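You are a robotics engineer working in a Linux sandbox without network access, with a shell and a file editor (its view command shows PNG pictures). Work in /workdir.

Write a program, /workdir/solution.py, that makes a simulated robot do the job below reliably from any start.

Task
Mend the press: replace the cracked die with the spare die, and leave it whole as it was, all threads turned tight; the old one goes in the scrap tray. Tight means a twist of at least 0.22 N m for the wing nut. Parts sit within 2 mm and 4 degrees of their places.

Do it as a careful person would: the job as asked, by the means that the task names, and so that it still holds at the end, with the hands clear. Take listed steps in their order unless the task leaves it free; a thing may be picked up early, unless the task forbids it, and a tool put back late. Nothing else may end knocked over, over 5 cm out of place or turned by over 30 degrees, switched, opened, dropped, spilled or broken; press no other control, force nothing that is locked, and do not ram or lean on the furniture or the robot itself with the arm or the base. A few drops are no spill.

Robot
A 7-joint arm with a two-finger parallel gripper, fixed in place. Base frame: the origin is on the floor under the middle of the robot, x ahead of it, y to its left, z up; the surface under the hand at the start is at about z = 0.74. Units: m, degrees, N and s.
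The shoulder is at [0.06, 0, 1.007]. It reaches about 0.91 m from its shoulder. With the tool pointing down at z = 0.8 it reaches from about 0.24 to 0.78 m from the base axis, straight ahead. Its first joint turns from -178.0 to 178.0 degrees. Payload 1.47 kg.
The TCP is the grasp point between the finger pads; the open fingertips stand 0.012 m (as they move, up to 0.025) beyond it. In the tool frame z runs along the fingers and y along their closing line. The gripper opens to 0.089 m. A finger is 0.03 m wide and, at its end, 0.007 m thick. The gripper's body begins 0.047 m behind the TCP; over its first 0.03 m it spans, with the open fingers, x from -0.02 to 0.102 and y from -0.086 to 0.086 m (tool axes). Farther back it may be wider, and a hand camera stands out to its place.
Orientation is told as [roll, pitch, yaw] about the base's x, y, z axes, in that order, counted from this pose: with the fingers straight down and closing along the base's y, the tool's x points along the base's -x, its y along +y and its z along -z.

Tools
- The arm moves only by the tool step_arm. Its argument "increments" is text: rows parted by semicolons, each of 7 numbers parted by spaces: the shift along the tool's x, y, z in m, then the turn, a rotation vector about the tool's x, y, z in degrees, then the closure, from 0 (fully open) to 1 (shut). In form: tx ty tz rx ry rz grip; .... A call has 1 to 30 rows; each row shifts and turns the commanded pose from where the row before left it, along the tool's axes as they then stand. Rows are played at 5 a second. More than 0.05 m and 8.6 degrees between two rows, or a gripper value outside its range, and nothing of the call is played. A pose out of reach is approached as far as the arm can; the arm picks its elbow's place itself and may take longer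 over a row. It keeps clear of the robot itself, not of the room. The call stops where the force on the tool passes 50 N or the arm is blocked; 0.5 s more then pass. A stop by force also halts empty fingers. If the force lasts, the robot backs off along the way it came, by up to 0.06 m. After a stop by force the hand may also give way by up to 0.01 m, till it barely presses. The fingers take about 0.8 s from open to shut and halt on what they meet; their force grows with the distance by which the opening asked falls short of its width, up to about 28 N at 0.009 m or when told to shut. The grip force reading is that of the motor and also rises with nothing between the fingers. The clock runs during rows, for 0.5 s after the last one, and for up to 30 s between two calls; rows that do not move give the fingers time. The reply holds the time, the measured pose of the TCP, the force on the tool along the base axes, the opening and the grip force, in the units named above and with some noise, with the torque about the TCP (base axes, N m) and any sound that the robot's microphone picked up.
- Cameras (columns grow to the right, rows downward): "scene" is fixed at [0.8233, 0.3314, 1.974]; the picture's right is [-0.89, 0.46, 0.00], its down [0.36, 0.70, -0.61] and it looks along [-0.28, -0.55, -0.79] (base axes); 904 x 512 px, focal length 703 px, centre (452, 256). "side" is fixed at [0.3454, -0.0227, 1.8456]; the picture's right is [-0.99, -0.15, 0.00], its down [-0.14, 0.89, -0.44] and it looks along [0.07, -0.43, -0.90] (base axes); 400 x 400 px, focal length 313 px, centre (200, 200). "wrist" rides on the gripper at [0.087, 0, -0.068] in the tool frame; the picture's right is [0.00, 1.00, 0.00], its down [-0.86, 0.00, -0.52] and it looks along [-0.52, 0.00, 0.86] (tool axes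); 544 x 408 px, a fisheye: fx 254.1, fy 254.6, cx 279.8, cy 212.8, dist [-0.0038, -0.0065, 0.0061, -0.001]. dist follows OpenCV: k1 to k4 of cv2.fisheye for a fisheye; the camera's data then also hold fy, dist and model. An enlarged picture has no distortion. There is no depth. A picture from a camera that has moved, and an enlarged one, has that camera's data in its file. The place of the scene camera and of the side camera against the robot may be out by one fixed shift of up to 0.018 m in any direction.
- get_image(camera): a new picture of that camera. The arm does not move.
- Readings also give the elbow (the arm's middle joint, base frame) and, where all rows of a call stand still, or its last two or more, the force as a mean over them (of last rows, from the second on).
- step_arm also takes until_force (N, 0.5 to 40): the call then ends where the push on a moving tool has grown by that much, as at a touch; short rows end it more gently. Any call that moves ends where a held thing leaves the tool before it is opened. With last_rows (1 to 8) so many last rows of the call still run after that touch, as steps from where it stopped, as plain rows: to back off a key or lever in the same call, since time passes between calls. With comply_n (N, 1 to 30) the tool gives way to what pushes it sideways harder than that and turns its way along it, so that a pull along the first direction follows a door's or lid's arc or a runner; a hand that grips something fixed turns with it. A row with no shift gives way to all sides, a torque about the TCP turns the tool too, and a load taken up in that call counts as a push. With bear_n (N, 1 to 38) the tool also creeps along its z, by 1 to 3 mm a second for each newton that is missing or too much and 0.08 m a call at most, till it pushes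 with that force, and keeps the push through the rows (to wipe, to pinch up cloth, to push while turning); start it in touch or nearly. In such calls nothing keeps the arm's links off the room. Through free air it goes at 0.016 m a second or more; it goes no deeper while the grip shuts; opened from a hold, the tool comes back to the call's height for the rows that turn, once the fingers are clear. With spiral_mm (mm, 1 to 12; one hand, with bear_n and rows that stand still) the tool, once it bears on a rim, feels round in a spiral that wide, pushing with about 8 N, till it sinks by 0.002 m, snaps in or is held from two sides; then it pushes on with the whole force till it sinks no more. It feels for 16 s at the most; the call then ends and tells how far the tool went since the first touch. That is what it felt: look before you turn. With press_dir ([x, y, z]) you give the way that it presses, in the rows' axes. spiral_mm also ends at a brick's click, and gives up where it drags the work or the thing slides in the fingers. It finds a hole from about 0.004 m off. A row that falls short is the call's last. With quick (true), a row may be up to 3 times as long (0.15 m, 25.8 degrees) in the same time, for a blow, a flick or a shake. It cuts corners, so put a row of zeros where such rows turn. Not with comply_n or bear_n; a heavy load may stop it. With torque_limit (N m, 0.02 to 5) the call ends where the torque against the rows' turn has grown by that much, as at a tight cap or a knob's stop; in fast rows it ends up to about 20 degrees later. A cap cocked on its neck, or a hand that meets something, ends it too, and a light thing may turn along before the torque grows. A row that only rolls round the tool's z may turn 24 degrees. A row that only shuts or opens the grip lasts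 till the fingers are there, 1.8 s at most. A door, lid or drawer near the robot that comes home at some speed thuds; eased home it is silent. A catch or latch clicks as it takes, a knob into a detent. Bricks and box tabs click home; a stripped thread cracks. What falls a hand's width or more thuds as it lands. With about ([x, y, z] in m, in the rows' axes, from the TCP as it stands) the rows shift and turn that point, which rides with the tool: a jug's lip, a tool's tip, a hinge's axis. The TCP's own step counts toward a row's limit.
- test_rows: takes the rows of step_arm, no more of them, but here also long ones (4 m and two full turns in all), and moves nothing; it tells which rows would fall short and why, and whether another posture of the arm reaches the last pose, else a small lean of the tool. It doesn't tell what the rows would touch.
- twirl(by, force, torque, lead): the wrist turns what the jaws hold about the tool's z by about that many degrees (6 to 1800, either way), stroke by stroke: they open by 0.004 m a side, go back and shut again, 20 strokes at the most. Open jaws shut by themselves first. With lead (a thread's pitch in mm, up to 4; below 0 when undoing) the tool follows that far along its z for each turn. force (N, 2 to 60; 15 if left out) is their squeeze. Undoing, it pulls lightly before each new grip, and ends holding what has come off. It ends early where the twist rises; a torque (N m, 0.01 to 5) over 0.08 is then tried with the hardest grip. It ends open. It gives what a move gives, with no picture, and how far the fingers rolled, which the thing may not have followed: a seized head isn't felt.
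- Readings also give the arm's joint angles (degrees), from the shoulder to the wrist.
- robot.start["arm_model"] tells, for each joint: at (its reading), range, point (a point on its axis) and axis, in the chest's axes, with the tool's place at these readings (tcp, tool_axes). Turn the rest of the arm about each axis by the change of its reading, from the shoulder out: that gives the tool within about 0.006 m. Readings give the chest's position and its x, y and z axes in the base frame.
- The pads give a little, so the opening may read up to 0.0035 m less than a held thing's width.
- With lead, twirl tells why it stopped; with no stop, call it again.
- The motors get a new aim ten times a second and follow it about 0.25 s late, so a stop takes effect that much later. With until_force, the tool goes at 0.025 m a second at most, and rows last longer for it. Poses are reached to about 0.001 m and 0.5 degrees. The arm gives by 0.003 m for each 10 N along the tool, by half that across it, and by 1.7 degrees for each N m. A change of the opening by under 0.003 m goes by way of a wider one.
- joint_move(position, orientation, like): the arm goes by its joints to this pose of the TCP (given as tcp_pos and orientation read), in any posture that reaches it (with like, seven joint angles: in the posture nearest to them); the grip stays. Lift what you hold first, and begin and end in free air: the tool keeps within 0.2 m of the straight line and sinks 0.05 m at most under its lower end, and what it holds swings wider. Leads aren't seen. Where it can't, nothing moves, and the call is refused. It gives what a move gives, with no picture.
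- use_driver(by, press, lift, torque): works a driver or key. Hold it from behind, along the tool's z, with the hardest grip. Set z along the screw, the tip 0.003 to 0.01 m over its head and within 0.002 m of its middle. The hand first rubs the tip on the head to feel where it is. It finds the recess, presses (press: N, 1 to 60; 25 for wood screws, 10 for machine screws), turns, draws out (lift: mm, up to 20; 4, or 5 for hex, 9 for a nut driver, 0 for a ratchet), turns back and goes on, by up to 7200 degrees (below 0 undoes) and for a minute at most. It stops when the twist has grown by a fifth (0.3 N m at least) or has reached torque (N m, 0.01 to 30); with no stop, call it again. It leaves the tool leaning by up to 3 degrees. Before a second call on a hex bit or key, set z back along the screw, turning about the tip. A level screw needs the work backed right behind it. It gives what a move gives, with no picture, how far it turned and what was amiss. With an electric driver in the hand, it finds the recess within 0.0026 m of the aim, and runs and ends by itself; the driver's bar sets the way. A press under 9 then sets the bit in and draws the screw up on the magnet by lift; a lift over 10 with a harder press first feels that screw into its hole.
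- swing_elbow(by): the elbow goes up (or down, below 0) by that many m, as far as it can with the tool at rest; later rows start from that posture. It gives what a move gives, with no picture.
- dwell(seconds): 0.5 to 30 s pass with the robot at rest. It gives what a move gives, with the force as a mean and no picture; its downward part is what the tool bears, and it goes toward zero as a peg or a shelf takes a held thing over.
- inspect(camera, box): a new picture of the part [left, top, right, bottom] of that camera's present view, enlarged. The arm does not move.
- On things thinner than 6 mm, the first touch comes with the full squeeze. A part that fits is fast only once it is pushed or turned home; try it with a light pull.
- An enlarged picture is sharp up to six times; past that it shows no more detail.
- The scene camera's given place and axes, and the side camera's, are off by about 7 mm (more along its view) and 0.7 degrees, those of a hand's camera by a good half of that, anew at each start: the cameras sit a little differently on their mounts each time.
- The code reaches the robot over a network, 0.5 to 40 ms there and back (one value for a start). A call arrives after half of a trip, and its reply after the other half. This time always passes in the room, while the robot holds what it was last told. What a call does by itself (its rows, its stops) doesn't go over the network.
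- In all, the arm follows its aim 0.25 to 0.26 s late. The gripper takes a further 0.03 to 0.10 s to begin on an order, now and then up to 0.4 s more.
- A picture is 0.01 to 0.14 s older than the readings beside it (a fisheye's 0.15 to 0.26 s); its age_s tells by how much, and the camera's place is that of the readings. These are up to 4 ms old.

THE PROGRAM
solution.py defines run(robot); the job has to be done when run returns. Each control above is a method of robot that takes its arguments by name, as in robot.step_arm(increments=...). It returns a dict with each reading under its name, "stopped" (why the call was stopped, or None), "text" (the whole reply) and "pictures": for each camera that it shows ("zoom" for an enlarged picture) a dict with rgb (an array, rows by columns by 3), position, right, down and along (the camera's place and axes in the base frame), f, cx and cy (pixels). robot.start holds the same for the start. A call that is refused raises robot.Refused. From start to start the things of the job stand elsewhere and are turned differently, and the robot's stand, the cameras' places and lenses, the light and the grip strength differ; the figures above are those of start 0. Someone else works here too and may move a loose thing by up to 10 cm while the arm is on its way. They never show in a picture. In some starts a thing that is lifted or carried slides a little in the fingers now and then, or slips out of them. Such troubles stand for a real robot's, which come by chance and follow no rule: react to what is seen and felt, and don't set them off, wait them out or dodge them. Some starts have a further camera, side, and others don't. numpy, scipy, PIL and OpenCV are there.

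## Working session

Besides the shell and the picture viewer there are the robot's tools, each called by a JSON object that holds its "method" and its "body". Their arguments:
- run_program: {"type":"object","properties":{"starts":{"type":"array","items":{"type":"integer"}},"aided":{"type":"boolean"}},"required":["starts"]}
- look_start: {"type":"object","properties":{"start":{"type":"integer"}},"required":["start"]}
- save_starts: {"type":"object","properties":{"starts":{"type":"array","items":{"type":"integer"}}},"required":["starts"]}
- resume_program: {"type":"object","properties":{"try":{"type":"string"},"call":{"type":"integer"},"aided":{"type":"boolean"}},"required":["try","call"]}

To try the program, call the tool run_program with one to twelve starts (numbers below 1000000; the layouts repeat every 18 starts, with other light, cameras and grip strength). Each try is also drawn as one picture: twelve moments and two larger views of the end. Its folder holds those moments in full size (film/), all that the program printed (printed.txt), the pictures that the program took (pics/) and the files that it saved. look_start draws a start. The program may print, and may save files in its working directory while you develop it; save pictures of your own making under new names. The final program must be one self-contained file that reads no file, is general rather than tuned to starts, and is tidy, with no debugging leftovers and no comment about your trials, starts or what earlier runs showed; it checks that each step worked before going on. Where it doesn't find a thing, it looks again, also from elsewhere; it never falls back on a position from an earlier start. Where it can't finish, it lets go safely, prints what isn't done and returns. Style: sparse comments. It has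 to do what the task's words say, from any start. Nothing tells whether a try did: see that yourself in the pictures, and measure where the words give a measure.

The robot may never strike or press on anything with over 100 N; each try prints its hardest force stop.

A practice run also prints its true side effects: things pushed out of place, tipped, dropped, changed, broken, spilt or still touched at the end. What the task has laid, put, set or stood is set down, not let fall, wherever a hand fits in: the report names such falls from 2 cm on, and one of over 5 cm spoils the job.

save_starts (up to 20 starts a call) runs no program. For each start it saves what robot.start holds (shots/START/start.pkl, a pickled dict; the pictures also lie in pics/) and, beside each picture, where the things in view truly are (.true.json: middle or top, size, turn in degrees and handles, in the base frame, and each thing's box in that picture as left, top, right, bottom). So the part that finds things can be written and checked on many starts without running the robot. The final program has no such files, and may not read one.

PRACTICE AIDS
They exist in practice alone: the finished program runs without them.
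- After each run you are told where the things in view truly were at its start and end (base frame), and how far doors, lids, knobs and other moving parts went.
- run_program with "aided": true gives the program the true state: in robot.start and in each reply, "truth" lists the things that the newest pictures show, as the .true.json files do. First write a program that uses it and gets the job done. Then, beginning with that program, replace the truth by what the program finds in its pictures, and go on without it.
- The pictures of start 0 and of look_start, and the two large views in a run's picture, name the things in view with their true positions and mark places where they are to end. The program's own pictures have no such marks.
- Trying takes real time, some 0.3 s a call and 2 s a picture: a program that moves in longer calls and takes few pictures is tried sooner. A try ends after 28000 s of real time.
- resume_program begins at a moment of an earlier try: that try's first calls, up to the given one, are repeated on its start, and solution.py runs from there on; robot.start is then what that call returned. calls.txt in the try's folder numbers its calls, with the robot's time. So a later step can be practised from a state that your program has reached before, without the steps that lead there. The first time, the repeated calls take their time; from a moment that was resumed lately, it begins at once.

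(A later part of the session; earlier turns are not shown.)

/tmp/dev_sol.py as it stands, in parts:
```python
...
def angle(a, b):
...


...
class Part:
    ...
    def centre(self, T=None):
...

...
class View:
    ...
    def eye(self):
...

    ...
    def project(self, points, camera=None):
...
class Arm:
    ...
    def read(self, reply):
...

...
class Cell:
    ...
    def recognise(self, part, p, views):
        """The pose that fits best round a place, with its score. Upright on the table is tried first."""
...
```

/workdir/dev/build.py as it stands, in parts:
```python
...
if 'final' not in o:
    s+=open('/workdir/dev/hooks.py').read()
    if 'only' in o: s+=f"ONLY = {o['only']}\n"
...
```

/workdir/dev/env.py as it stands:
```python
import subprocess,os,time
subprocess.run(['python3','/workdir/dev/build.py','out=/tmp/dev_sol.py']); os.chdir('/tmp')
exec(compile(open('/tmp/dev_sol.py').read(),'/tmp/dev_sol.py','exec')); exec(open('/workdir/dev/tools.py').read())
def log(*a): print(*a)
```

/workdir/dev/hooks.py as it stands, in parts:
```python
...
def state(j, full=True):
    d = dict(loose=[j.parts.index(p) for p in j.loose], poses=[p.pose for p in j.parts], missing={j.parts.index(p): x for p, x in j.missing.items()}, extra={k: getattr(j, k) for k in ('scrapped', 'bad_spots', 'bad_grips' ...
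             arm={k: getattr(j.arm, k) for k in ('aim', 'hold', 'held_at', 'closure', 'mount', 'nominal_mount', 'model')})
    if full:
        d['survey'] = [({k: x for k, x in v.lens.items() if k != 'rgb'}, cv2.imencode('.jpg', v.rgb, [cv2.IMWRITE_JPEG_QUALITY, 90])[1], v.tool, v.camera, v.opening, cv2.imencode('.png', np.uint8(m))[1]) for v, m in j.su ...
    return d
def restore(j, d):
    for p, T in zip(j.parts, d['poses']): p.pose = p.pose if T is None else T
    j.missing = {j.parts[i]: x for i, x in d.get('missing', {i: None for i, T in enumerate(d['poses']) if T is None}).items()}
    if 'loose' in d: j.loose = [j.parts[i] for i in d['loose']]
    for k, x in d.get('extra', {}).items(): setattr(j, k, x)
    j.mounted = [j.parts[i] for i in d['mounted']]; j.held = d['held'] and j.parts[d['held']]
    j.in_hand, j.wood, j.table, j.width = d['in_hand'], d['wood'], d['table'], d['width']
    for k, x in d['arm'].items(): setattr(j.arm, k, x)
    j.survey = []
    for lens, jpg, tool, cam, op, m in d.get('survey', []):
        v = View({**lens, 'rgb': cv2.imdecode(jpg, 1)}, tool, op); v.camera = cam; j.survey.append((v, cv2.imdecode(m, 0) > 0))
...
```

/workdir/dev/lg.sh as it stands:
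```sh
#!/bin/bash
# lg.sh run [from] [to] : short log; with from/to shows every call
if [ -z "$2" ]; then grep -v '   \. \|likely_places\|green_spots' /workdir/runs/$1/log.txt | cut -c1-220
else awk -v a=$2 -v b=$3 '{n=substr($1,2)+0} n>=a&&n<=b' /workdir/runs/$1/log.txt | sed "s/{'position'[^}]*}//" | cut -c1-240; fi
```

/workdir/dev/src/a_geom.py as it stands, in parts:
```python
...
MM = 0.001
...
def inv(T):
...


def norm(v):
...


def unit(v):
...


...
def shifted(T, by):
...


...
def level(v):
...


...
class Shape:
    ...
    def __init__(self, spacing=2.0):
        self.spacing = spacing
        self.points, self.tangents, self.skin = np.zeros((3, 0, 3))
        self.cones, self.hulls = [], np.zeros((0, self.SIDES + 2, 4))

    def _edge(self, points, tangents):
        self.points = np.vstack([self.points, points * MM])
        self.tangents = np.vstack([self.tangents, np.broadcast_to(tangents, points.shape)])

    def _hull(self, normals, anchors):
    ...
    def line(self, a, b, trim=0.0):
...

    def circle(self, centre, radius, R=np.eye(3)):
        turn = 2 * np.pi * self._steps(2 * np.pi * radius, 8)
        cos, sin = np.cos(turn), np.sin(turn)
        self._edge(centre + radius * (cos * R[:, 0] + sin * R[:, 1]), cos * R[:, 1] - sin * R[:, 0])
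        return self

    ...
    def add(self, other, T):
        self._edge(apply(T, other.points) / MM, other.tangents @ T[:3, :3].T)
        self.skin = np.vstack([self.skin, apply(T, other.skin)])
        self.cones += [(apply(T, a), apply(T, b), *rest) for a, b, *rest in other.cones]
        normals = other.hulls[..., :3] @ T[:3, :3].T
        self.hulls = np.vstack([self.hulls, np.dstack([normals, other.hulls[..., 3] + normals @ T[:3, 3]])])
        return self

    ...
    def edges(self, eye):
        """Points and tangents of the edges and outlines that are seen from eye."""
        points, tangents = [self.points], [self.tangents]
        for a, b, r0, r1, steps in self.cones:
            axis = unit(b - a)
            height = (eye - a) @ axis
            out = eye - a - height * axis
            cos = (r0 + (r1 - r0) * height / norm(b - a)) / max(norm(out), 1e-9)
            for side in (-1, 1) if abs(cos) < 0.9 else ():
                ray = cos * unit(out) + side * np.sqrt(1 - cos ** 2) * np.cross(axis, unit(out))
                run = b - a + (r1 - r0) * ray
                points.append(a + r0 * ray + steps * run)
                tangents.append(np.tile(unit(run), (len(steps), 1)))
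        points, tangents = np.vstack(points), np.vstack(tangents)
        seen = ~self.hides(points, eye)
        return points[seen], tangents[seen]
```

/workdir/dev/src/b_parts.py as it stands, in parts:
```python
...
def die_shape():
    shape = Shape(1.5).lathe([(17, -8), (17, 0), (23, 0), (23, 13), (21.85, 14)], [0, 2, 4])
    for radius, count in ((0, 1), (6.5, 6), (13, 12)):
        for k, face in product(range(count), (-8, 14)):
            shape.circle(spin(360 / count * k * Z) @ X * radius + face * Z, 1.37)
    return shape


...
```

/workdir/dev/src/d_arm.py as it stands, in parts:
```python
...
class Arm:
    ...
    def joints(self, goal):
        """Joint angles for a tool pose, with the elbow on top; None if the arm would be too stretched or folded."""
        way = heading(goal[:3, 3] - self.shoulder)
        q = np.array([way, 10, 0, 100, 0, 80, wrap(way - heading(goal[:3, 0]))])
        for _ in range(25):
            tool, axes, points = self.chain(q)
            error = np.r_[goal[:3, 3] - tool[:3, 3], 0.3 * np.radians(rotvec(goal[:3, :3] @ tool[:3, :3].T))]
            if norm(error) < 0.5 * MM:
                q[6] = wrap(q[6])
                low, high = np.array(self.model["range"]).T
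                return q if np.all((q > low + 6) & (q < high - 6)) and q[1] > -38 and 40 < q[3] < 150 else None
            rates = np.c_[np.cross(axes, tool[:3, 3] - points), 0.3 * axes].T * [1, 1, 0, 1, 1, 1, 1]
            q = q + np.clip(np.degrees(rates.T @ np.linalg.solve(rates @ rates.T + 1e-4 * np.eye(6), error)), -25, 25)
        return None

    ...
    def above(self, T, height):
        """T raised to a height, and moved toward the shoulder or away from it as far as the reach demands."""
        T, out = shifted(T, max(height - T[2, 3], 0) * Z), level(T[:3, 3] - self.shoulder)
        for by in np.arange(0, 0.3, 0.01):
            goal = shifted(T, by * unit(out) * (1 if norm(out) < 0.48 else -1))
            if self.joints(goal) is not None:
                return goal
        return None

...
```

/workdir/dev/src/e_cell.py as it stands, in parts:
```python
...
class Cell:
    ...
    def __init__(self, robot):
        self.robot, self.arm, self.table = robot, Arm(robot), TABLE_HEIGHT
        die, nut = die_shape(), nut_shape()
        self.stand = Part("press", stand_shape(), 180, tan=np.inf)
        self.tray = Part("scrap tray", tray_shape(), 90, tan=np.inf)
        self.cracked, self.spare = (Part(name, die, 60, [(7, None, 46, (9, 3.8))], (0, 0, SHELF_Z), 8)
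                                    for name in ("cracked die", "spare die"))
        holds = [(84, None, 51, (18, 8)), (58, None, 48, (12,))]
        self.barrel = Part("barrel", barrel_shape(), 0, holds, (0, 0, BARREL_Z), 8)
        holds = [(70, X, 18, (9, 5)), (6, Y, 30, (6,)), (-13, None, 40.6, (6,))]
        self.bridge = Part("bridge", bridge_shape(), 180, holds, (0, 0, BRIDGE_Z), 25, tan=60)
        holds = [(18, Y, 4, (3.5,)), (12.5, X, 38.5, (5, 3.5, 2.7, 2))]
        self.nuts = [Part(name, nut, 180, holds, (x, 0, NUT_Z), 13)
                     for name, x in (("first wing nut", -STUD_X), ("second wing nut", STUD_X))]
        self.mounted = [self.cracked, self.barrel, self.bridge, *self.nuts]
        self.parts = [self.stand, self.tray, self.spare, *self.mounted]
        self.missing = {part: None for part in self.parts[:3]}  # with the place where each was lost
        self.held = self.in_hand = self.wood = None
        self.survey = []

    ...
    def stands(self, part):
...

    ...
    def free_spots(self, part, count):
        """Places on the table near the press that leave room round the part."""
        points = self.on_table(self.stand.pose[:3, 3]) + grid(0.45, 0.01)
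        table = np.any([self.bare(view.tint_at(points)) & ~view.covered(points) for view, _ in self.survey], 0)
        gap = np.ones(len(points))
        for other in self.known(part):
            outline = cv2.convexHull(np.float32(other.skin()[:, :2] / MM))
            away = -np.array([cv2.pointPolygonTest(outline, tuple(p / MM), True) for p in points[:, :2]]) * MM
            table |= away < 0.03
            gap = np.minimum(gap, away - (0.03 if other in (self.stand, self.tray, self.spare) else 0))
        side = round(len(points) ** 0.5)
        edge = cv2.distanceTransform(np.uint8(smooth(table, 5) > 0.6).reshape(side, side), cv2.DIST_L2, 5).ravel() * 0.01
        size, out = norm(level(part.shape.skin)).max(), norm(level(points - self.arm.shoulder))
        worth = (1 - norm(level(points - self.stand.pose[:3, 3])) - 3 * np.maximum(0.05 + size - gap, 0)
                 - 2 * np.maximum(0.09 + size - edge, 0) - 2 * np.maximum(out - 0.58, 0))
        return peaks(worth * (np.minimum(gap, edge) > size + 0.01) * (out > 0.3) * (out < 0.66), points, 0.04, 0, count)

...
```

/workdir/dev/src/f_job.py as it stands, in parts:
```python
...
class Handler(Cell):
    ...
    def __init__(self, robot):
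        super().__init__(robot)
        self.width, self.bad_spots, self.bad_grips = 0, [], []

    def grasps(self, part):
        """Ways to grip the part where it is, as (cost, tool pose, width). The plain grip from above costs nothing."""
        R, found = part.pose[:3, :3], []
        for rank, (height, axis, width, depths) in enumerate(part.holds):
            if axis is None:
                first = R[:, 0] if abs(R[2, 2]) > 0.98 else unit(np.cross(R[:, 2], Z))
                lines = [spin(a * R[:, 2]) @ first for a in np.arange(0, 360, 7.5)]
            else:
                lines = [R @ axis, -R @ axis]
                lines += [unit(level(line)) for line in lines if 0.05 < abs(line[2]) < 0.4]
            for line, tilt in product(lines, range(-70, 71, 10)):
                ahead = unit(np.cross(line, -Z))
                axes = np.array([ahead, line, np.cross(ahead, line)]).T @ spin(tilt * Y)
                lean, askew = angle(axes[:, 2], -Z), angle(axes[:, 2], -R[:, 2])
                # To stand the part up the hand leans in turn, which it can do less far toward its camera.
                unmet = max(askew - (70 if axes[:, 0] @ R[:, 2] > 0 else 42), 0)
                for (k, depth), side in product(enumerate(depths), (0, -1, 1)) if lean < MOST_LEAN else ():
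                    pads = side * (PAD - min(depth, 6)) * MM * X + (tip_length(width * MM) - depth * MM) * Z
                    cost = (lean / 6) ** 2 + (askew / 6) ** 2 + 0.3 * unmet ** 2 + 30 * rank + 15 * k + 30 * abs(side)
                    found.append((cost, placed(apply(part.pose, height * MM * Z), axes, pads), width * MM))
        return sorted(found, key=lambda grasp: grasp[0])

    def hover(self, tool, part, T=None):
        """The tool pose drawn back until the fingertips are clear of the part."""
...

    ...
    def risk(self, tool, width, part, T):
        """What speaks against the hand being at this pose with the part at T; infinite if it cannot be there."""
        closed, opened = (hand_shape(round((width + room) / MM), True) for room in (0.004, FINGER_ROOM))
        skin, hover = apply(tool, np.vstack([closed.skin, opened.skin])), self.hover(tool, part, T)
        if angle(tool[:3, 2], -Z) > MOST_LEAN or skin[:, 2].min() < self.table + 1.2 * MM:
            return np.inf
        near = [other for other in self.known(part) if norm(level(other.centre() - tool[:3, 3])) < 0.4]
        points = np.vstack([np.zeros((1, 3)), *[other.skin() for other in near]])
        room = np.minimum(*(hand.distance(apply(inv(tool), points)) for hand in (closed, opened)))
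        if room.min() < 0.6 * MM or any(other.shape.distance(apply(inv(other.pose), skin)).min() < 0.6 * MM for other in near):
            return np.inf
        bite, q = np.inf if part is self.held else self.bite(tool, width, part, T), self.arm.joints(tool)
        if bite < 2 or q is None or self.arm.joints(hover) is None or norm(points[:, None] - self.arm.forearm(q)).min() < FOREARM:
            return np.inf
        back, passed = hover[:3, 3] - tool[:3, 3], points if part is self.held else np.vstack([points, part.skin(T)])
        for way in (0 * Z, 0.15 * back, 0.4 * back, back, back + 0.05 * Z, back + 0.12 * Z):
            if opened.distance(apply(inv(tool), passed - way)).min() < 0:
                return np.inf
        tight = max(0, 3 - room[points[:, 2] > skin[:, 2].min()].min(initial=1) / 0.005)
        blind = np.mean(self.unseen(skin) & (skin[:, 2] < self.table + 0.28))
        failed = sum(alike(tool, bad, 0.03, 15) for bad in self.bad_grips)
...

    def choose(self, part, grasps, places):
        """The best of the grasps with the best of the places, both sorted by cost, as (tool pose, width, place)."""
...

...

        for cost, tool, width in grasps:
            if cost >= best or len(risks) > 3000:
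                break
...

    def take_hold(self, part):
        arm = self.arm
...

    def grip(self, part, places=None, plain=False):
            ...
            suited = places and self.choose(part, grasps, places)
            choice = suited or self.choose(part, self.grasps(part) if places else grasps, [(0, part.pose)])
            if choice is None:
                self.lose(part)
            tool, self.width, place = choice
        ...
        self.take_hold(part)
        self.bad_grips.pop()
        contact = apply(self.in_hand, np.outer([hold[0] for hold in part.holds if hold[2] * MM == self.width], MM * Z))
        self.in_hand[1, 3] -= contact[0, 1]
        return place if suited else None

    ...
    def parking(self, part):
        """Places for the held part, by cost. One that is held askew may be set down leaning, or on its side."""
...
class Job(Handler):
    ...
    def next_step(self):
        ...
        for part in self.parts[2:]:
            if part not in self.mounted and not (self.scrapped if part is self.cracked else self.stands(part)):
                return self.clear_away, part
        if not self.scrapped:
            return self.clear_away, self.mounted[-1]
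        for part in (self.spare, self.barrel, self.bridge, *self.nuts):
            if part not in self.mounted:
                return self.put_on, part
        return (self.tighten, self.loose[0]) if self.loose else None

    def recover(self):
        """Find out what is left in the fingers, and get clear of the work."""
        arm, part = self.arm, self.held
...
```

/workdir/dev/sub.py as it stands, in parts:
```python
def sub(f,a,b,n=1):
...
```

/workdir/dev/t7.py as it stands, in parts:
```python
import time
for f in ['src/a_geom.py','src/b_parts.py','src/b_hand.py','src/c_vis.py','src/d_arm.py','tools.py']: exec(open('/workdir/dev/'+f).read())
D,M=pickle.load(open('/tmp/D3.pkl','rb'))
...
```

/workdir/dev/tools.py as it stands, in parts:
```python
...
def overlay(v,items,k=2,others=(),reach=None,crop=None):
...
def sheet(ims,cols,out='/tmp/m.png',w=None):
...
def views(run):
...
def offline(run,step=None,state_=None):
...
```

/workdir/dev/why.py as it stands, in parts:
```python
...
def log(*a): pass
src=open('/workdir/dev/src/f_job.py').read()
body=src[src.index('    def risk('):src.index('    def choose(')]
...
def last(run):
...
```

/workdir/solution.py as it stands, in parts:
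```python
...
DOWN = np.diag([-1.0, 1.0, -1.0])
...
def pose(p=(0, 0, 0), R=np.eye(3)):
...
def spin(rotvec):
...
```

```bash
cd /workdir/dev; ./lg.sh 029_start150 | awk '{n=substr($1,2)+0} n>=76&&n<=160' | cut -c1-200; cat > /tmp/a.py <<'E'
exec(open('/workdir/dev/env.py').read())
V=views('029_start150')
vs=[v for v in V if 136<v.call<160 and v.lens.get('model')!='fisheye'][:3]; print([v.call for v in vs])
j=offline('029_start150',9,vs[0].state)
t=[t for t in vs[-1].truth if t['name']=='spare die'][0]; print(t)
T,s=j.recognise(j.spare,np.array(t['centre']),vs); print(s,angle(T[:3,2],Z),j.spare.centre(T))
ims=[]
for v in vs:
    c=v.project(j.spare.centre(T)).astype(int); crop=(c[0]-70,c[1]-70,c[0]+70,c[1]+70)
    ims+=[overlay(v,[],3,crop=crop)]
for v in vs:
    c=v.project(j.spare.centre(T)).astype(int); crop=(c[0]-70,c[1]-70,c[0]+70,c[1]+70)
    ims+=[overlay(v,[(j.spare.shape,T)],3,crop=crop)]
sheet(ims,3,w=330)
E
python3 /tmp/a.py
```

```text
[76 121] recognise spare die [ 370.58 -259.16  752.  ] 0.83 tilt 180 (10.5s) [0.61 0.61 0.48 0.48 0.42 0.42 0.42 0.4 ]
[77 121] find spare die [ 372.09 -260.96  751.16] yaw -26.8 tilt 179.6 | err [-0.91  0.04  0.16] yaw 0.2 truetilt 180 (12.0s) [0.61 0.61 0.48 0.48 0.42 0.42 0.42 0.4 ]
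[77 121] ===== 5 clear_away spare die
[77 121] choose spare die (-139, 'lean', 40, 'w', 0.046, 'tcp', array([ -1.54,   3.71, -15.03]), array([ 372.09, -260.93,  754.16]), -27, 180) (0.2s) []
[82 138] sight spare die False [ 372.09 -260.96  751.16] yaw -26.8 tilt 179.6 | err [ 37.09 -36.96   0.16] yaw 0.2 truetilt 180 (0.5s) [0.02 0.04 0.04 0.05 0.04 0.03]
[86 145] sight spare die False [ 372.09 -260.96  751.16] yaw -26.8 tilt 179.6 | err [ 68.09 -66.96   0.16] yaw 0.2 truetilt 180 (0.4s) [0.01 0.02 0.02 0.03 0.02 0.02]
[89 150] sight spare die False [ 372.09 -260.96  751.16] yaw -26.8 tilt 179.6 | err [ 68.09 -66.96   0.16] yaw 0.2 truetilt 180 (0.4s) [0.02 0.03 0.02 0.03 0.03 0.03]
[89 150] TROUBLE clear_away the spare die is not where it should be < clear_away grip confirm lose
[91 154] ===== 6 find spare die
[109 183] recognise spare die [ 304.09 -196.96  752.  ] 0.8 tilt 179 (10.8s) [0.61 0.61 0.4  0.49 0.42 0.49 0.42 0.4 ]
[110 183] find spare die [ 303.21 -193.95  751.34] yaw -26.8 tilt 179.1 | err [-0.79  0.05  0.34] yaw 0.2 truetilt 180 (12.4s) [0.61 0.61 0.4  0.49 0.42 0.49 0.42 0.4 ]
[110 183] ===== 7 clear_away spare die
[110 183] choose spare die (-102, 'lean', 40, 'w', 0.046, 'tcp', array([  1.09,   4.08, -14.99]), array([ 303.21, -193.9 ,  754.34]), -27, 179) (0.2s) []
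[115 200] sight spare die True [ 303.42 -193.36  750.48] yaw -26.8 tilt 179.9 | err [-0.58  0.64 -0.52] yaw 0.2 truetilt 180 (0.1s) [0.68]
[117 204] settle [-0.18 -0.13 -0.27] [0.11 0.08 0.07] (0.0s) []
[118 205] take_hold spare die 0.0461 (0.0s) []
[119 207] choose spare die (-102, 'lean', 41, 'w', 0.046, 'tcp', array([  1.23,   4.41, -14.92]), array([ 244.07, -336.41,  763.25]), 105, 90) (0.8s) []
[123 216] sight_held spare die True [ 246.25 -335.99  813.28] yaw 104.8 tilt 91.0 | err [-0.75  0.01  0.28] yaw -0.2 truetilt 90 inhand [ 5.85  0.02 13.36] [36.94 -0.29 43.81] (0.1s) [0.54 0.75]
[129 224] sight spare die False [ 243.54 -336.25  751.  ] yaw 104.8 tilt 0.0 | err [ -5.46   8.75 -12.  ] yaw 0.8 truetilt 90 (0.5s) [0.05 0.13 0.14 0.15 0.13 0.12]
[133 230] sight spare die False [ 243.54 -336.25  751.  ] yaw 104.8 tilt 0.0 | err [ -5.46   8.75 -12.  ] yaw 0.8 truetilt 90 (0.4s) [0.11 0.17 0.17 0.16 0.16 0.16]
[136 234] sight spare die False [ 243.54 -336.25  751.  ] yaw 104.8 tilt 0.0 | err [ -5.46   8.75 -12.  ] yaw 0.8 truetilt 90 (0.4s) [0.14 0.2  0.19 0.19 0.2  0.17]
[136 234] TROUBLE clear_away the spare die is not where it should be < clear_away set_down set_down confirm lose
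[138 239] ===== 8 find spare die
[156 268] recognise spare die [ 251.54 -344.25  752.  ] 0.48 tilt 90 (10.7s) [0.14 0.15 0.15 0.15 0.15 0.13 0.16 0.15]
[150, 153, 156]Traceback (most recent call last):
  File "/tmp/a.py", line 4, in <module>
    j=offline('029_start150',9,vs[0].state)
  File "<string>", line 42, in offline
FileNotFoundError: [Errno 2] No such file or directory: '/workdir/runs/029_start150/state9.pkl'
```

View /tmp/m.png

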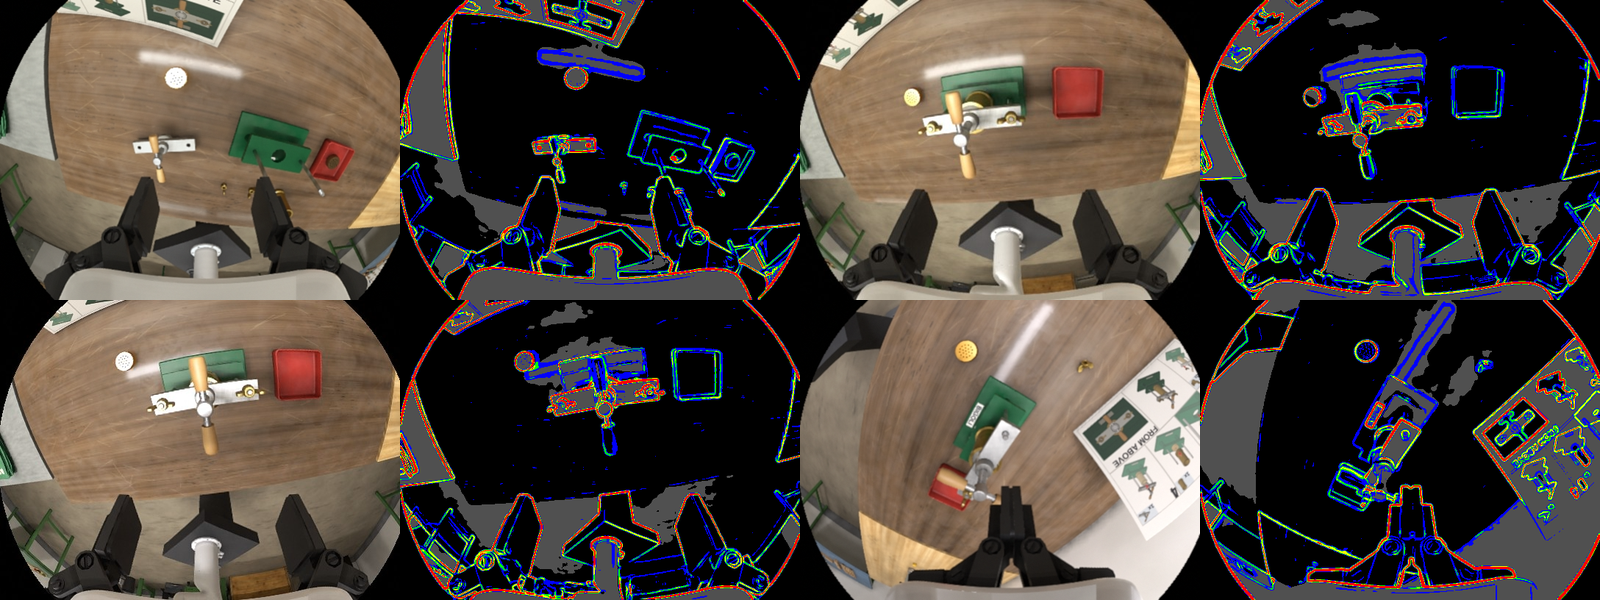

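```bash
cd /workdir/dev; sed -i "s/offline('029_start150',9/offline('029_start150',8/" /tmp/a.py; python3 /tmp/a.py
```

```text
[150, 153, 156]
{'name': 'spare die', 'centre': [0.249, -0.345, 0.763], 'size': [0.046, 0.046, 0.022], 'yaw': 104.0, 'tilt': 90, 'foot_top_z': [0.736, 0.789]}
recognise spare die [ 249. -345.  763.] 0.48 tilt 90 (10.7s) [0.15 0.14 0.15 0.14 0.15 0.15 0.13 0.16]
0.48089498570380923 90.1540373084808 [ 0.25 -0.34  0.76]
```

View /tmp/m.png

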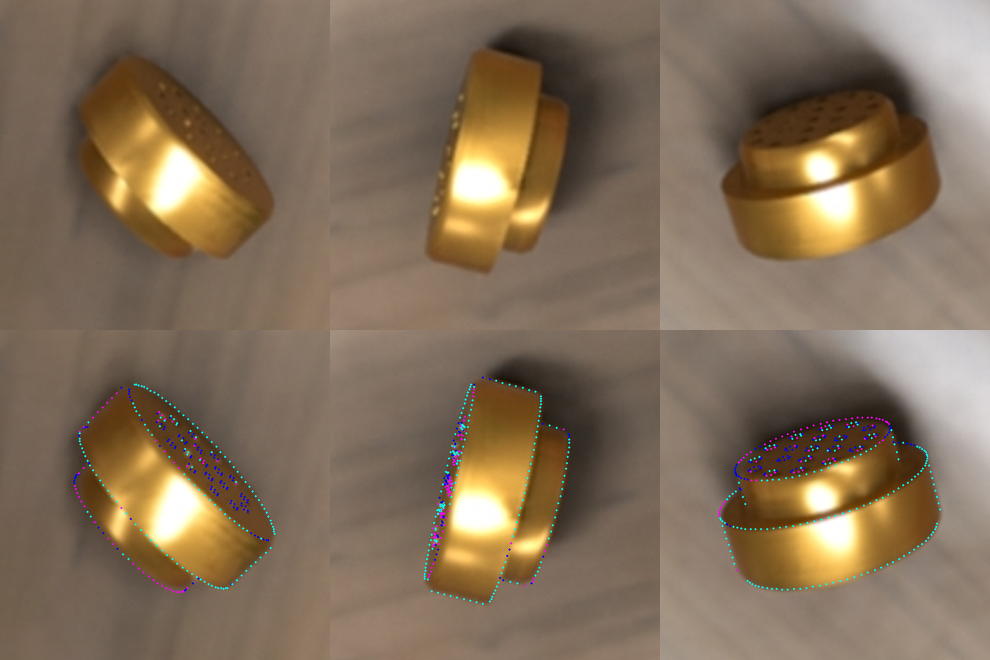

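```bash
cd /workdir/dev; cat > /tmp/e.py <<'E'
exec(open('sub.py').read())
sub('src/a_geom.py','''        self.points, self.tangents, self.skin = np.zeros((3, 0, 3))''','''        self.points, self.tangents, self.facings, self.skin = np.zeros((4, 0, 3))''')
sub('src/a_geom.py','''    def _edge(self, points, tangents):
        self.points = np.vstack([self.points, points * MM])
        self.tangents = np.vstack([self.tangents, np.broadcast_to(tangents, points.shape)])
''','''    def _edge(self, points, tangents, facings=0):
        self.points = np.vstack([self.points, points * MM])
        self.tangents = np.vstack([self.tangents, np.broadcast_to(tangents, points.shape)])
        self.facings = np.vstack([self.facings, np.broadcast_to(facings, points.shape)])
''')
sub('src/a_geom.py','''    def circle(self, centre, radius, R=np.eye(3)):
''','''    def circle(self, centre, radius, R=np.eye(3), facing=0):
        """A rim; with facing, one that shows only from about that direction."""
''')
sub('src/a_geom.py','cos * R[:, 1] - sin * R[:, 0])','cos * R[:, 1] - sin * R[:, 0], facing)')
sub('src/a_geom.py','other.tangents @ T[:3, :3].T)','other.tangents @ T[:3, :3].T, other.facings @ T[:3, :3].T)')
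sub('src/a_geom.py','''        points, tangents = [self.points], [self.tangents]
''','''        shown = np.sum(self.facings * unit(eye - self.points), 1) >= 0.55 * norm(self.facings)
        points, tangents = [self.points[shown]], [self.tangents[shown]]
''')
sub('src/b_parts.py','[(17, -8), (17, 0), (23, 0), (23, 13), (21.85, 14)], [0, 2, 4])','[(16, -8), (17, -7), (17, 0), (23, 0), (23, 13), (21.85, 14)], [0, 3, 5])')
sub('src/b_parts.py','face * Z, 1.37)','face * Z, 1.37, facing=unit(face * Z))')
sub('src/e_cell.py','holds = [(18, Y, 4, (3.5,)), (12.5, X, 38.5, (5, 3.5, 2.7, 2))]','holds = [(18, Y, 4, (3.5,)), (12.5, X, 38.5, (5, 3.5, 2.7, 2)), (10.8, Z, 21.6, (5, 3))]')
sub('src/f_job.py','for line, tilt in product(lines, range(-70, 71, 10)):','for line, tilt in product([line for line in lines if abs(line[2]) < 0.95], range(-70, 71, 10)):')
sub('src/f_job.py','len(risks) > 3000','len(risks) > 6000')
sub('src/d_arm.py','''        for by in np.arange(0, 0.3, 0.01):
            goal = shifted(T, by * unit(out) * (1 if norm(out) < 0.48 else -1))
''','''        for by in sorted(np.arange(-30, 21) * 0.01, key=abs):
            goal = shifted(T, by * unit(out))
''')
sub('src/d_arm.py','T, out = shifted(T, max(height - T[2, 3], 0) * Z), level(T[:3, 3] - self.shoulder)','T, out = shifted(T, max(height - T[2, 3], 0) * Z), unit(level(T[:3, 3] - self.shoulder))')
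sub('src/d_arm.py','by * unit(out))','by * out)')
sub('src/f_job.py','self.width, self.bad_spots, self.bad_grips = 0, [], []','self.width, self.bad_spots, self.bad_grips = 0, [], []\n        self.hemmed_in = set()')
sub('src/f_job.py','''    def take_hold(self, part):''','''    def any_grasp(self, part):
        return self.choose(part, self.grasps(part), [(0, part.pose)])

    def take_hold(self, part):''')
sub('src/f_job.py','''            choice = suited or self.choose(part, self.grasps(part) if places else grasps, [(0, part.pose)])
            if choice is None:
''','''            choice = suited or (self.choose(part, grasps, [(0, part.pose)]) if plain and not places else self.any_grasp(part))
            if choice is None:
                self.hemmed_in.add(part)
''')
sub('src/f_job.py','''        self.bad_grips.pop()
''','''        self.bad_grips.pop()
        self.hemmed_in.discard(part)
''')
sub('src/f_job.py','''            if part not in self.mounted and not (self.scrapped if part is self.cracked else self.stands(part)):
                return self.clear_away, part
''','''            if part not in self.mounted:
                if part in self.hemmed_in:
                    return self.clear_away, self.mounted[-1] if self.mounted and not self.any_grasp(part) else part
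                if not (self.scrapped if part is self.cracked else self.stands(part)):
                    return self.clear_away, part
''')
sub('hooks.py',"    if full:\n","    d['hemmed'] = [j.parts.index(p) for p in j.hemmed_in]\n    if full:\n")
sub('hooks.py',"    if 'loose' in d:","    j.hemmed_in = {j.parts[i] for i in d.get('hemmed', [])}\n    if 'loose' in d:")
E
python3 /tmp/e.py; python3 /tmp/a.py | tail -1; python3 why.py; cat > /tmp/a.py <<'E'
exec(open('/workdir/dev/why.py').read().split("if __name__")[0])
j,p=last('029_start154'); r=j.any_grasp(p); h=j.hover(r[0],p); print(j.arm.joints(h)); print([ (z,(a:=j.arm.above(h,z)) is not None and (a-h)[:3,3]) for z in (1.0,1.04,1.08)])
for n_ in (155,156,160):
    j,p=last(f'029_start{n_}'); r=j.any_grasp(p)
    if r:
        j.held=p; j.in_hand=inv(r[0])@p.pose; j.width=r[1]
        r2=j.choose(p,[(0,r[0],r[1])],j.parking(p)); print(n_,r[1],round(angle(r[0][:3,2],-Z)),'park',r2 and round(angle(r2[2][:3,2],Z)))
E
python3 /tmp/a.py; ./lg.sh 029_start154 415 430 | cut -c1-200 | grep -v sight | head -14;  ./lg.sh 029_start153 | awk '{n=substr($1,2)+0} n>=310&&n<=425' | grep -v 'settle\|recogn' | cut -c1-190
```

```text
0.717225139932513 90.11476641695165 [ 0.25 -0.34  0.76]
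151 spare die [ 6.86 78.93 11.  ] axis [0. 0. 1.] out 0.39
   4320 [(-12, 3), (-11, 277), (-2, 1973), (-1, 2064), (0, 3)]
   4320 [(-12, 5), (-11, 411), (-2, 1795), (-1, 2064), (0, 45)]
155 second wing nut [86.58 10.82 18.29] axis [-0.23  0.97 -0.04] out 0.62
   900 [(-11, 1), (-10, 3), (-2, 524), (-1, 368), (0, 4)]
   900 [(-11, 1), (-10, 5), (-2, 522), (-1, 368), (0, 4)]
156 first wing nut [  36.31 -189.78    8.74] axis [ 0.4   0.92 -0.  ] out 0.72
   900 [(-12, 2), (-11, 42), (-10, 117), (-3, 30), (-2, 7), (-1, 702)]
   900 [(-12, 2), (-11, 42), (-10, 120), (-3, 14), (-2, 3), (-1, 702), (0, 17)]
160 second wing nut [  7.39 153.57   7.87] axis [-0.05  0.99 -0.11] out 0.38
   1080 [(-11, 20), (-10, 89), (-4, 3), (-2, 30), (-1, 912), (0, 26)]
   1080 [(-11, 21), (-10, 95), (-2, 23), (-1, 912), (0, 29)]
[ -44.83   15.63    0.    133.52  -11.87   11.22 -162.02]
[(1.0, array([-0.04,  0.04,  0.19])), (1.04, False), (1.08, False)]
155 0.0216 20 park 90
160 0.0216 21 park 90
[415 810]    . step_ 6 {'until_force': 14} [0.4858, -0.41, 0.87] [1.6, 70.4, 78.3] F [0.2, 0.6, 0.2] M [-0.04, 0.02, -0.01] op 0.0033 j -3.7 138.9  
[415 810] choose second wing nut (-102, 'lean', 70, 'w', 0.004, 'tcp', array([-15.76,   0.  ,  35.57]), array([ 353.43, -370.64,  740.  ]), 60, 0) (0.8s) []
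[416 814]    . step_ 7  [0.4863, -0.4091, 1.0501] [1.5, 70.8, 78.4] F [-0.9, 0.8, -0.5] M [-0.04, 0.03, 0.04] op 0.0033 j -4.0 117.6  
[417 814] REFUSED joint_move  it found no way there; nothing moved
[418 816]    . step_ 8  [0.4511, -0.4033, 1.0511] [47.2, 17.3, 109.7] F [0.5, 0.3, -0.2] M [0.0, 0.0, 0.01] op 0.0033 j -2.6 49.5  
[419 818]    . step_ 8  [0.4218, -0.3968, 1.0507] [21.0, -25.9, 127.1] F [-0.3, -0.5, -0.2] M [-0.01, -0.04, 0.03] op 0.0033 j 2.5 -0.2  
[419 818] TROUBLE clear_away the arm fell short of its aim < clear_away set_down set_down carry travel jump move
[420 820]    . dwell 1 {'seconds': 1} [0.422, -0.3969, 1.0506] [21.0, -25.8, 127.1] F [0.0, -0.05, -0.33] M [-0.02, -0.02, 0.01] op 0.0033 j 2.5 -0.2  
[420 820] ===== 19 clear_away second wing nut
[420 820] choose second wing nut (-53, 'lean', 33, 'w', 0.004, 'tcp', array([-15.76,   0.  ,  35.57]), array([ 353.43, -370.64,  740.  ]), 60, 0) (0.8s) []
[421 820] REFUSED joint_move  it found no way there; nothing moved
[422 822]    . step_ 6  [0.4147, -0.3951, 1.0494] [8.6, -29.7, 140.3] F [0.3, -0.1, -0.3] M [-0.01, 0.01, 0.01] op 0.0033 j -4.8 -12.3  
[422 822] TROUBLE clear_away the arm fell short of its aim < clear_away set_down set_down carry travel jump move
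[423 823]    . dwell 1 {'seconds': 1} [0.4146, -0.3951, 1.0493] [8.7, -29.7, 140.2] F [0.26, -0.16, -0.16] M [-0.02, 0.02, -0.01] op 0.0033 j -4.7 -12.2  
[313 699]       SLID bridge [-0.22 -0.18 -2.08] [0.212, -0.331, 1.031] 16
[315 701] sight_held bridge True [ 212.59 -330.79  843.32] yaw 59.8 tilt 16.3 | err [-0.41  0.21  0.32] yaw -0.2 truetilt 16 inhand [14.28 -0.16 18.93] [-52.17  -0.39 -23.69] (0.1s) [0.41 0.
[321 711] sight bridge True [ 204.44 -342.56  788.61] yaw 62.3 tilt 0.0 | err [-0.56 -0.56  0.61] yaw 0.3 truetilt 0 (0.7s) [0.61 0.61 0.61 0.42 0.61 0.23]
[321 711] ===== 8 clear_away bridge
[321 711] choose bridge (-28, 'lean', 10, 'w', 0.018000000000000002, 'tcp', array([ 0.  , -2.68, 85.22]), array([ 204.44, -342.56,  758.09]), 62, 0) (0.1s) []
[326 718] sight bridge True [ 205.39 -341.96  788.61] yaw 62.3 tilt 0.0 | err [0.39 0.04 0.61] yaw 0.3 truetilt 0 (0.1s) [0.76]
[330 724] take_hold bridge 0.0178 (0.0s) []
[331 727] TROUBLE clear_away a place is out of reach < clear_away set_down travel
[333 732] ===== 9 clear_away bridge
[333 732] choose bridge (-28, 'lean', 10, 'w', 0.018000000000000002, 'tcp', array([ 0.03, -2.59, 84.91]), array([ 212.99, -330.66,  758.1 ]), 30, 0) (1.6s) []
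[336 739]       SLID bridge [-0.22 -0.14  7.27] [0.213, -0.329, 0.832] 0
[337 739] sight_held bridge True [ 213.31 -329.58  831.97] yaw 30.2 tilt 0.5 | err [ 0.31 -0.58 -0.03] yaw 0.2 truetilt 0 inhand [12.18 -0.35 91.32] [ -9.41   0.13 -56.52] (0.2s) [0.13 0.73]
[343 746] sight bridge True [ 213.42 -331.09  788.62] yaw 30.4 tilt 0.0 | err [ 0.42 -0.09  0.62] yaw 0.4 truetilt 0 (0.1s) [0.76]
[343 746] ===== 10 clear_away bridge
[343 746] choose bridge (-60, 'lean', 10, 'w', 0.018000000000000002, 'tcp', array([ 0.  , -2.68, 85.22]), array([ 213.42, -331.09,  758.1 ]), 30, 0) (0.1s) []
[346 749] sight bridge True [ 213.16 -331.4   788.62] yaw 30.4 tilt 0.0 | err [ 0.16 -0.4   0.62] yaw 0.4 truetilt 0 (0.1s) [0.74]
[351 756] take_hold bridge 0.0179 (0.0s) []
[353 760]       SLID bridge [129.44  -0.46 220.9 ] [0.259, -0.408, 0.778] 65
[353 760] TROUBLE clear_away the part has slipped < clear_away set_down travel move play check_hold
[354 762]       SLID bridge [137.22   4.12 220.44] [0.259, -0.417, 0.777] 66
[355 762] TROUBLE recover stopped in row 1: the held thing left the tool; the commanded pose is now the measured one < recover feel play
[357 766] ===== 11 find bridge
[376 794] find bridge [ 259.04 -417.02  777.91] yaw 29.9 tilt 66.4 | err [ 0.04 -0.02  0.91] yaw -0.1 truetilt 66 (28.6s) [0.19 0.2  0.15 0.13 0.13 0.16 0.13 0.18]
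[376 794] ===== 12 clear_away bridge
[376 794] choose bridge (-60, 'lean', 30, 'w', 0.018000000000000002, 'tcp', array([-1.98,  8.96, 82.43]), array([ 243.57, -393.73,  765.67]), 30, 66) (0.5s) []
[380 828] sight bridge True [ 258.91 -416.55  776.66] yaw 29.7 tilt 65.7 | err [-0.09  0.45 -0.34] yaw -0.3 truetilt 66 (0.1s) [0.74]
[382 831] TROUBLE clear_away the bridge is not where it should be < clear_away grip lose
[384 835] ===== 13 find bridge
[404 865] find bridge [ 259.04 -416.88  777.89] yaw 29.9 tilt 66.4 | err [0.04 0.12 0.89] yaw -0.1 truetilt 66 (33.8s) [0.15 0.2  0.16 0.17 0.11 0.16 0.13 0.18]
[404 865] ===== 14 clear_away bridge
[404 865] choose bridge (-60, 'lean', 9, 'w', 0.018000000000000002, 'tcp', array([-0.  , 17.78, 77.87]), array([ 243.56, -393.58,  765.66]), 30, 66) (1.7s) []
[408 902] sight bridge True [ 258.47 -416.53  776.58] yaw 29.8 tilt 66.1 | err [-0.53  0.47 -0.42] yaw -0.2 truetilt 66 (0.1s) [0.66]
[411 909] take_hold bridge 0.018 (0.0s) []
[412 911]       SLID bridge [15.59  0.05 14.94] [0.265, -0.431, 0.797] 26
[412 911] choose bridge (-60, 'lean', 8, 'w', 0.018000000000000002, 'tcp', array([ 0.09, 17.59, 77.8 ]), array([ 212.99, -330.66,  758.1 ]), -60, 0) (0.7s) []
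[413 914]       SLID bridge [18.31 -0.14 16.38] [0.266, -0.432, 1.015] 21
[414 918]       SLID bridge [ 4.46 -0.39  6.7 ] [0.207, -0.335, 1.02] 16
[415 920]       SLID bridge [4.13 0.04 6.84] [0.205, -0.335, 0.84] 16
[416 920] sight_held bridge True [ 205.22 -335.21  840.52] yaw -59.7 tilt 16.3 | err [ 0.22 -0.21  0.52] yaw 0.3 truetilt 16 inhand [-54.97  -0.32  61.34] [ 43.91   0.07 -36.81] (0.7s) [0.16
[418 924]       SLID bridge [-11.24   0.47  11.82] [0.211, -0.332, 0.789] 0
[418 924] TROUBLE clear_away something is in the way of the bridge < clear_away set_down set_down
[419 925]       SLID bridge [-11.98   0.32  11.4 ] [0.212, -0.332, 0.789] 0
[420 928]       SLID bridge [-12.06   0.06  11.59] [0.212, -0.332, 0.84] 0
[420 928] ===== 15 clear_away bridge
[420 928] choose bridge (-151, 'lean', 50, 'w', 0.018000000000000002, 'tcp', array([-0.12, 11.68, 81.53]), array([ 612.99, -150.66,  758.1 ]), 120, 0) (0.5s) []
[421 930]       SLID bridge [-11.97   0.13  11.85] [0.212, -0.333, 1.002] 0
[422 934]       SLID bridge [-194.84    6.06   60.78] [0.348, -0.122, 0.785] 53
[422 934] TROUBLE clear_away the held thing left the tool; the commanded pose is now the measured one < clear_away set_down set_down carry travel jump
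[423 935]       SLID bridge [-217.01   -9.52   47.33] [0.333, -0.097, 0.777] 66
[423 935] ===== 16 find bridge
```

```bash
cd /workdir/dev; cat > /tmp/e.py <<'E'
exec(open('sub.py').read())
sub('src/d_arm.py','40 < q[3] < 150','40 < q[3] < 157')
sub('src/d_arm.py','sorted(np.arange(-30, 21) * 0.01, key=abs)','sorted(np.arange(-20, 14) * 0.015, key=abs)')
sub('src/f_job.py','''        tight = max(0, 3''','''        if self.arm.above(hover, self.table + 0.33) is None:
            return np.inf
        tight = max(0, 3''')
sub('src/e_cell.py','- 2 * np.maximum(out - 0.58, 0))','- 2 * np.maximum(np.abs(out - 0.48) - 0.1, 0))')
sub('src/e_cell.py','(out > 0.3)','(out > 0.32)')
E
python3 /tmp/e.py; cat > /tmp/a.py <<'E'
exec(open('/workdir/dev/why.py').read().split("if __name__")[0])
j,p=last('029_start154'); t=time.time(); r=j.any_grasp(p); print(r and (r[1],angle(r[0][:3,2],-Z)),time.time()-t)
for z in (0.78,0.85,0.95,1.05,1.15):
    print(z,[(q:=j.arm.joints(pose([0.06,-r,z],spin(90*Z)@DOWN))) is not None and (round(q[1]),round(q[3])) for r in (0.26,0.3,0.34,0.38,0.66,0.7,0.72,0.74)])
E
python3 /tmp/a.py; python3 build.py final; python3 -m pyflakes ../solution.py 2>&1 | head; awk 'length>130' ../solution.py | wc -l; wc ../solution.py
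```

```text
(0.004, np.float64(19.999999999999996)) 0.32955503463745117
0.78 [False, False, (-1, 156), (5, 148), (50, 75), (61, 55), False, False]
0.85 [False, False, (-14, 153), (-6, 145), (44, 72), (57, 50), False, False]
0.95 [False, (-33, 150), (-24, 143), (-16, 136), (41, 61), False, False, False]
1.05 [False, (-35, 135), (-27, 129), (-19, 123), False, False, False, False]
1.15 [False, (-32, 116), (-24, 110), (-17, 104), False, False, False, False]
python3.13: No module named pyflakes
2
 1476  8882 72219 ../solution.py
```

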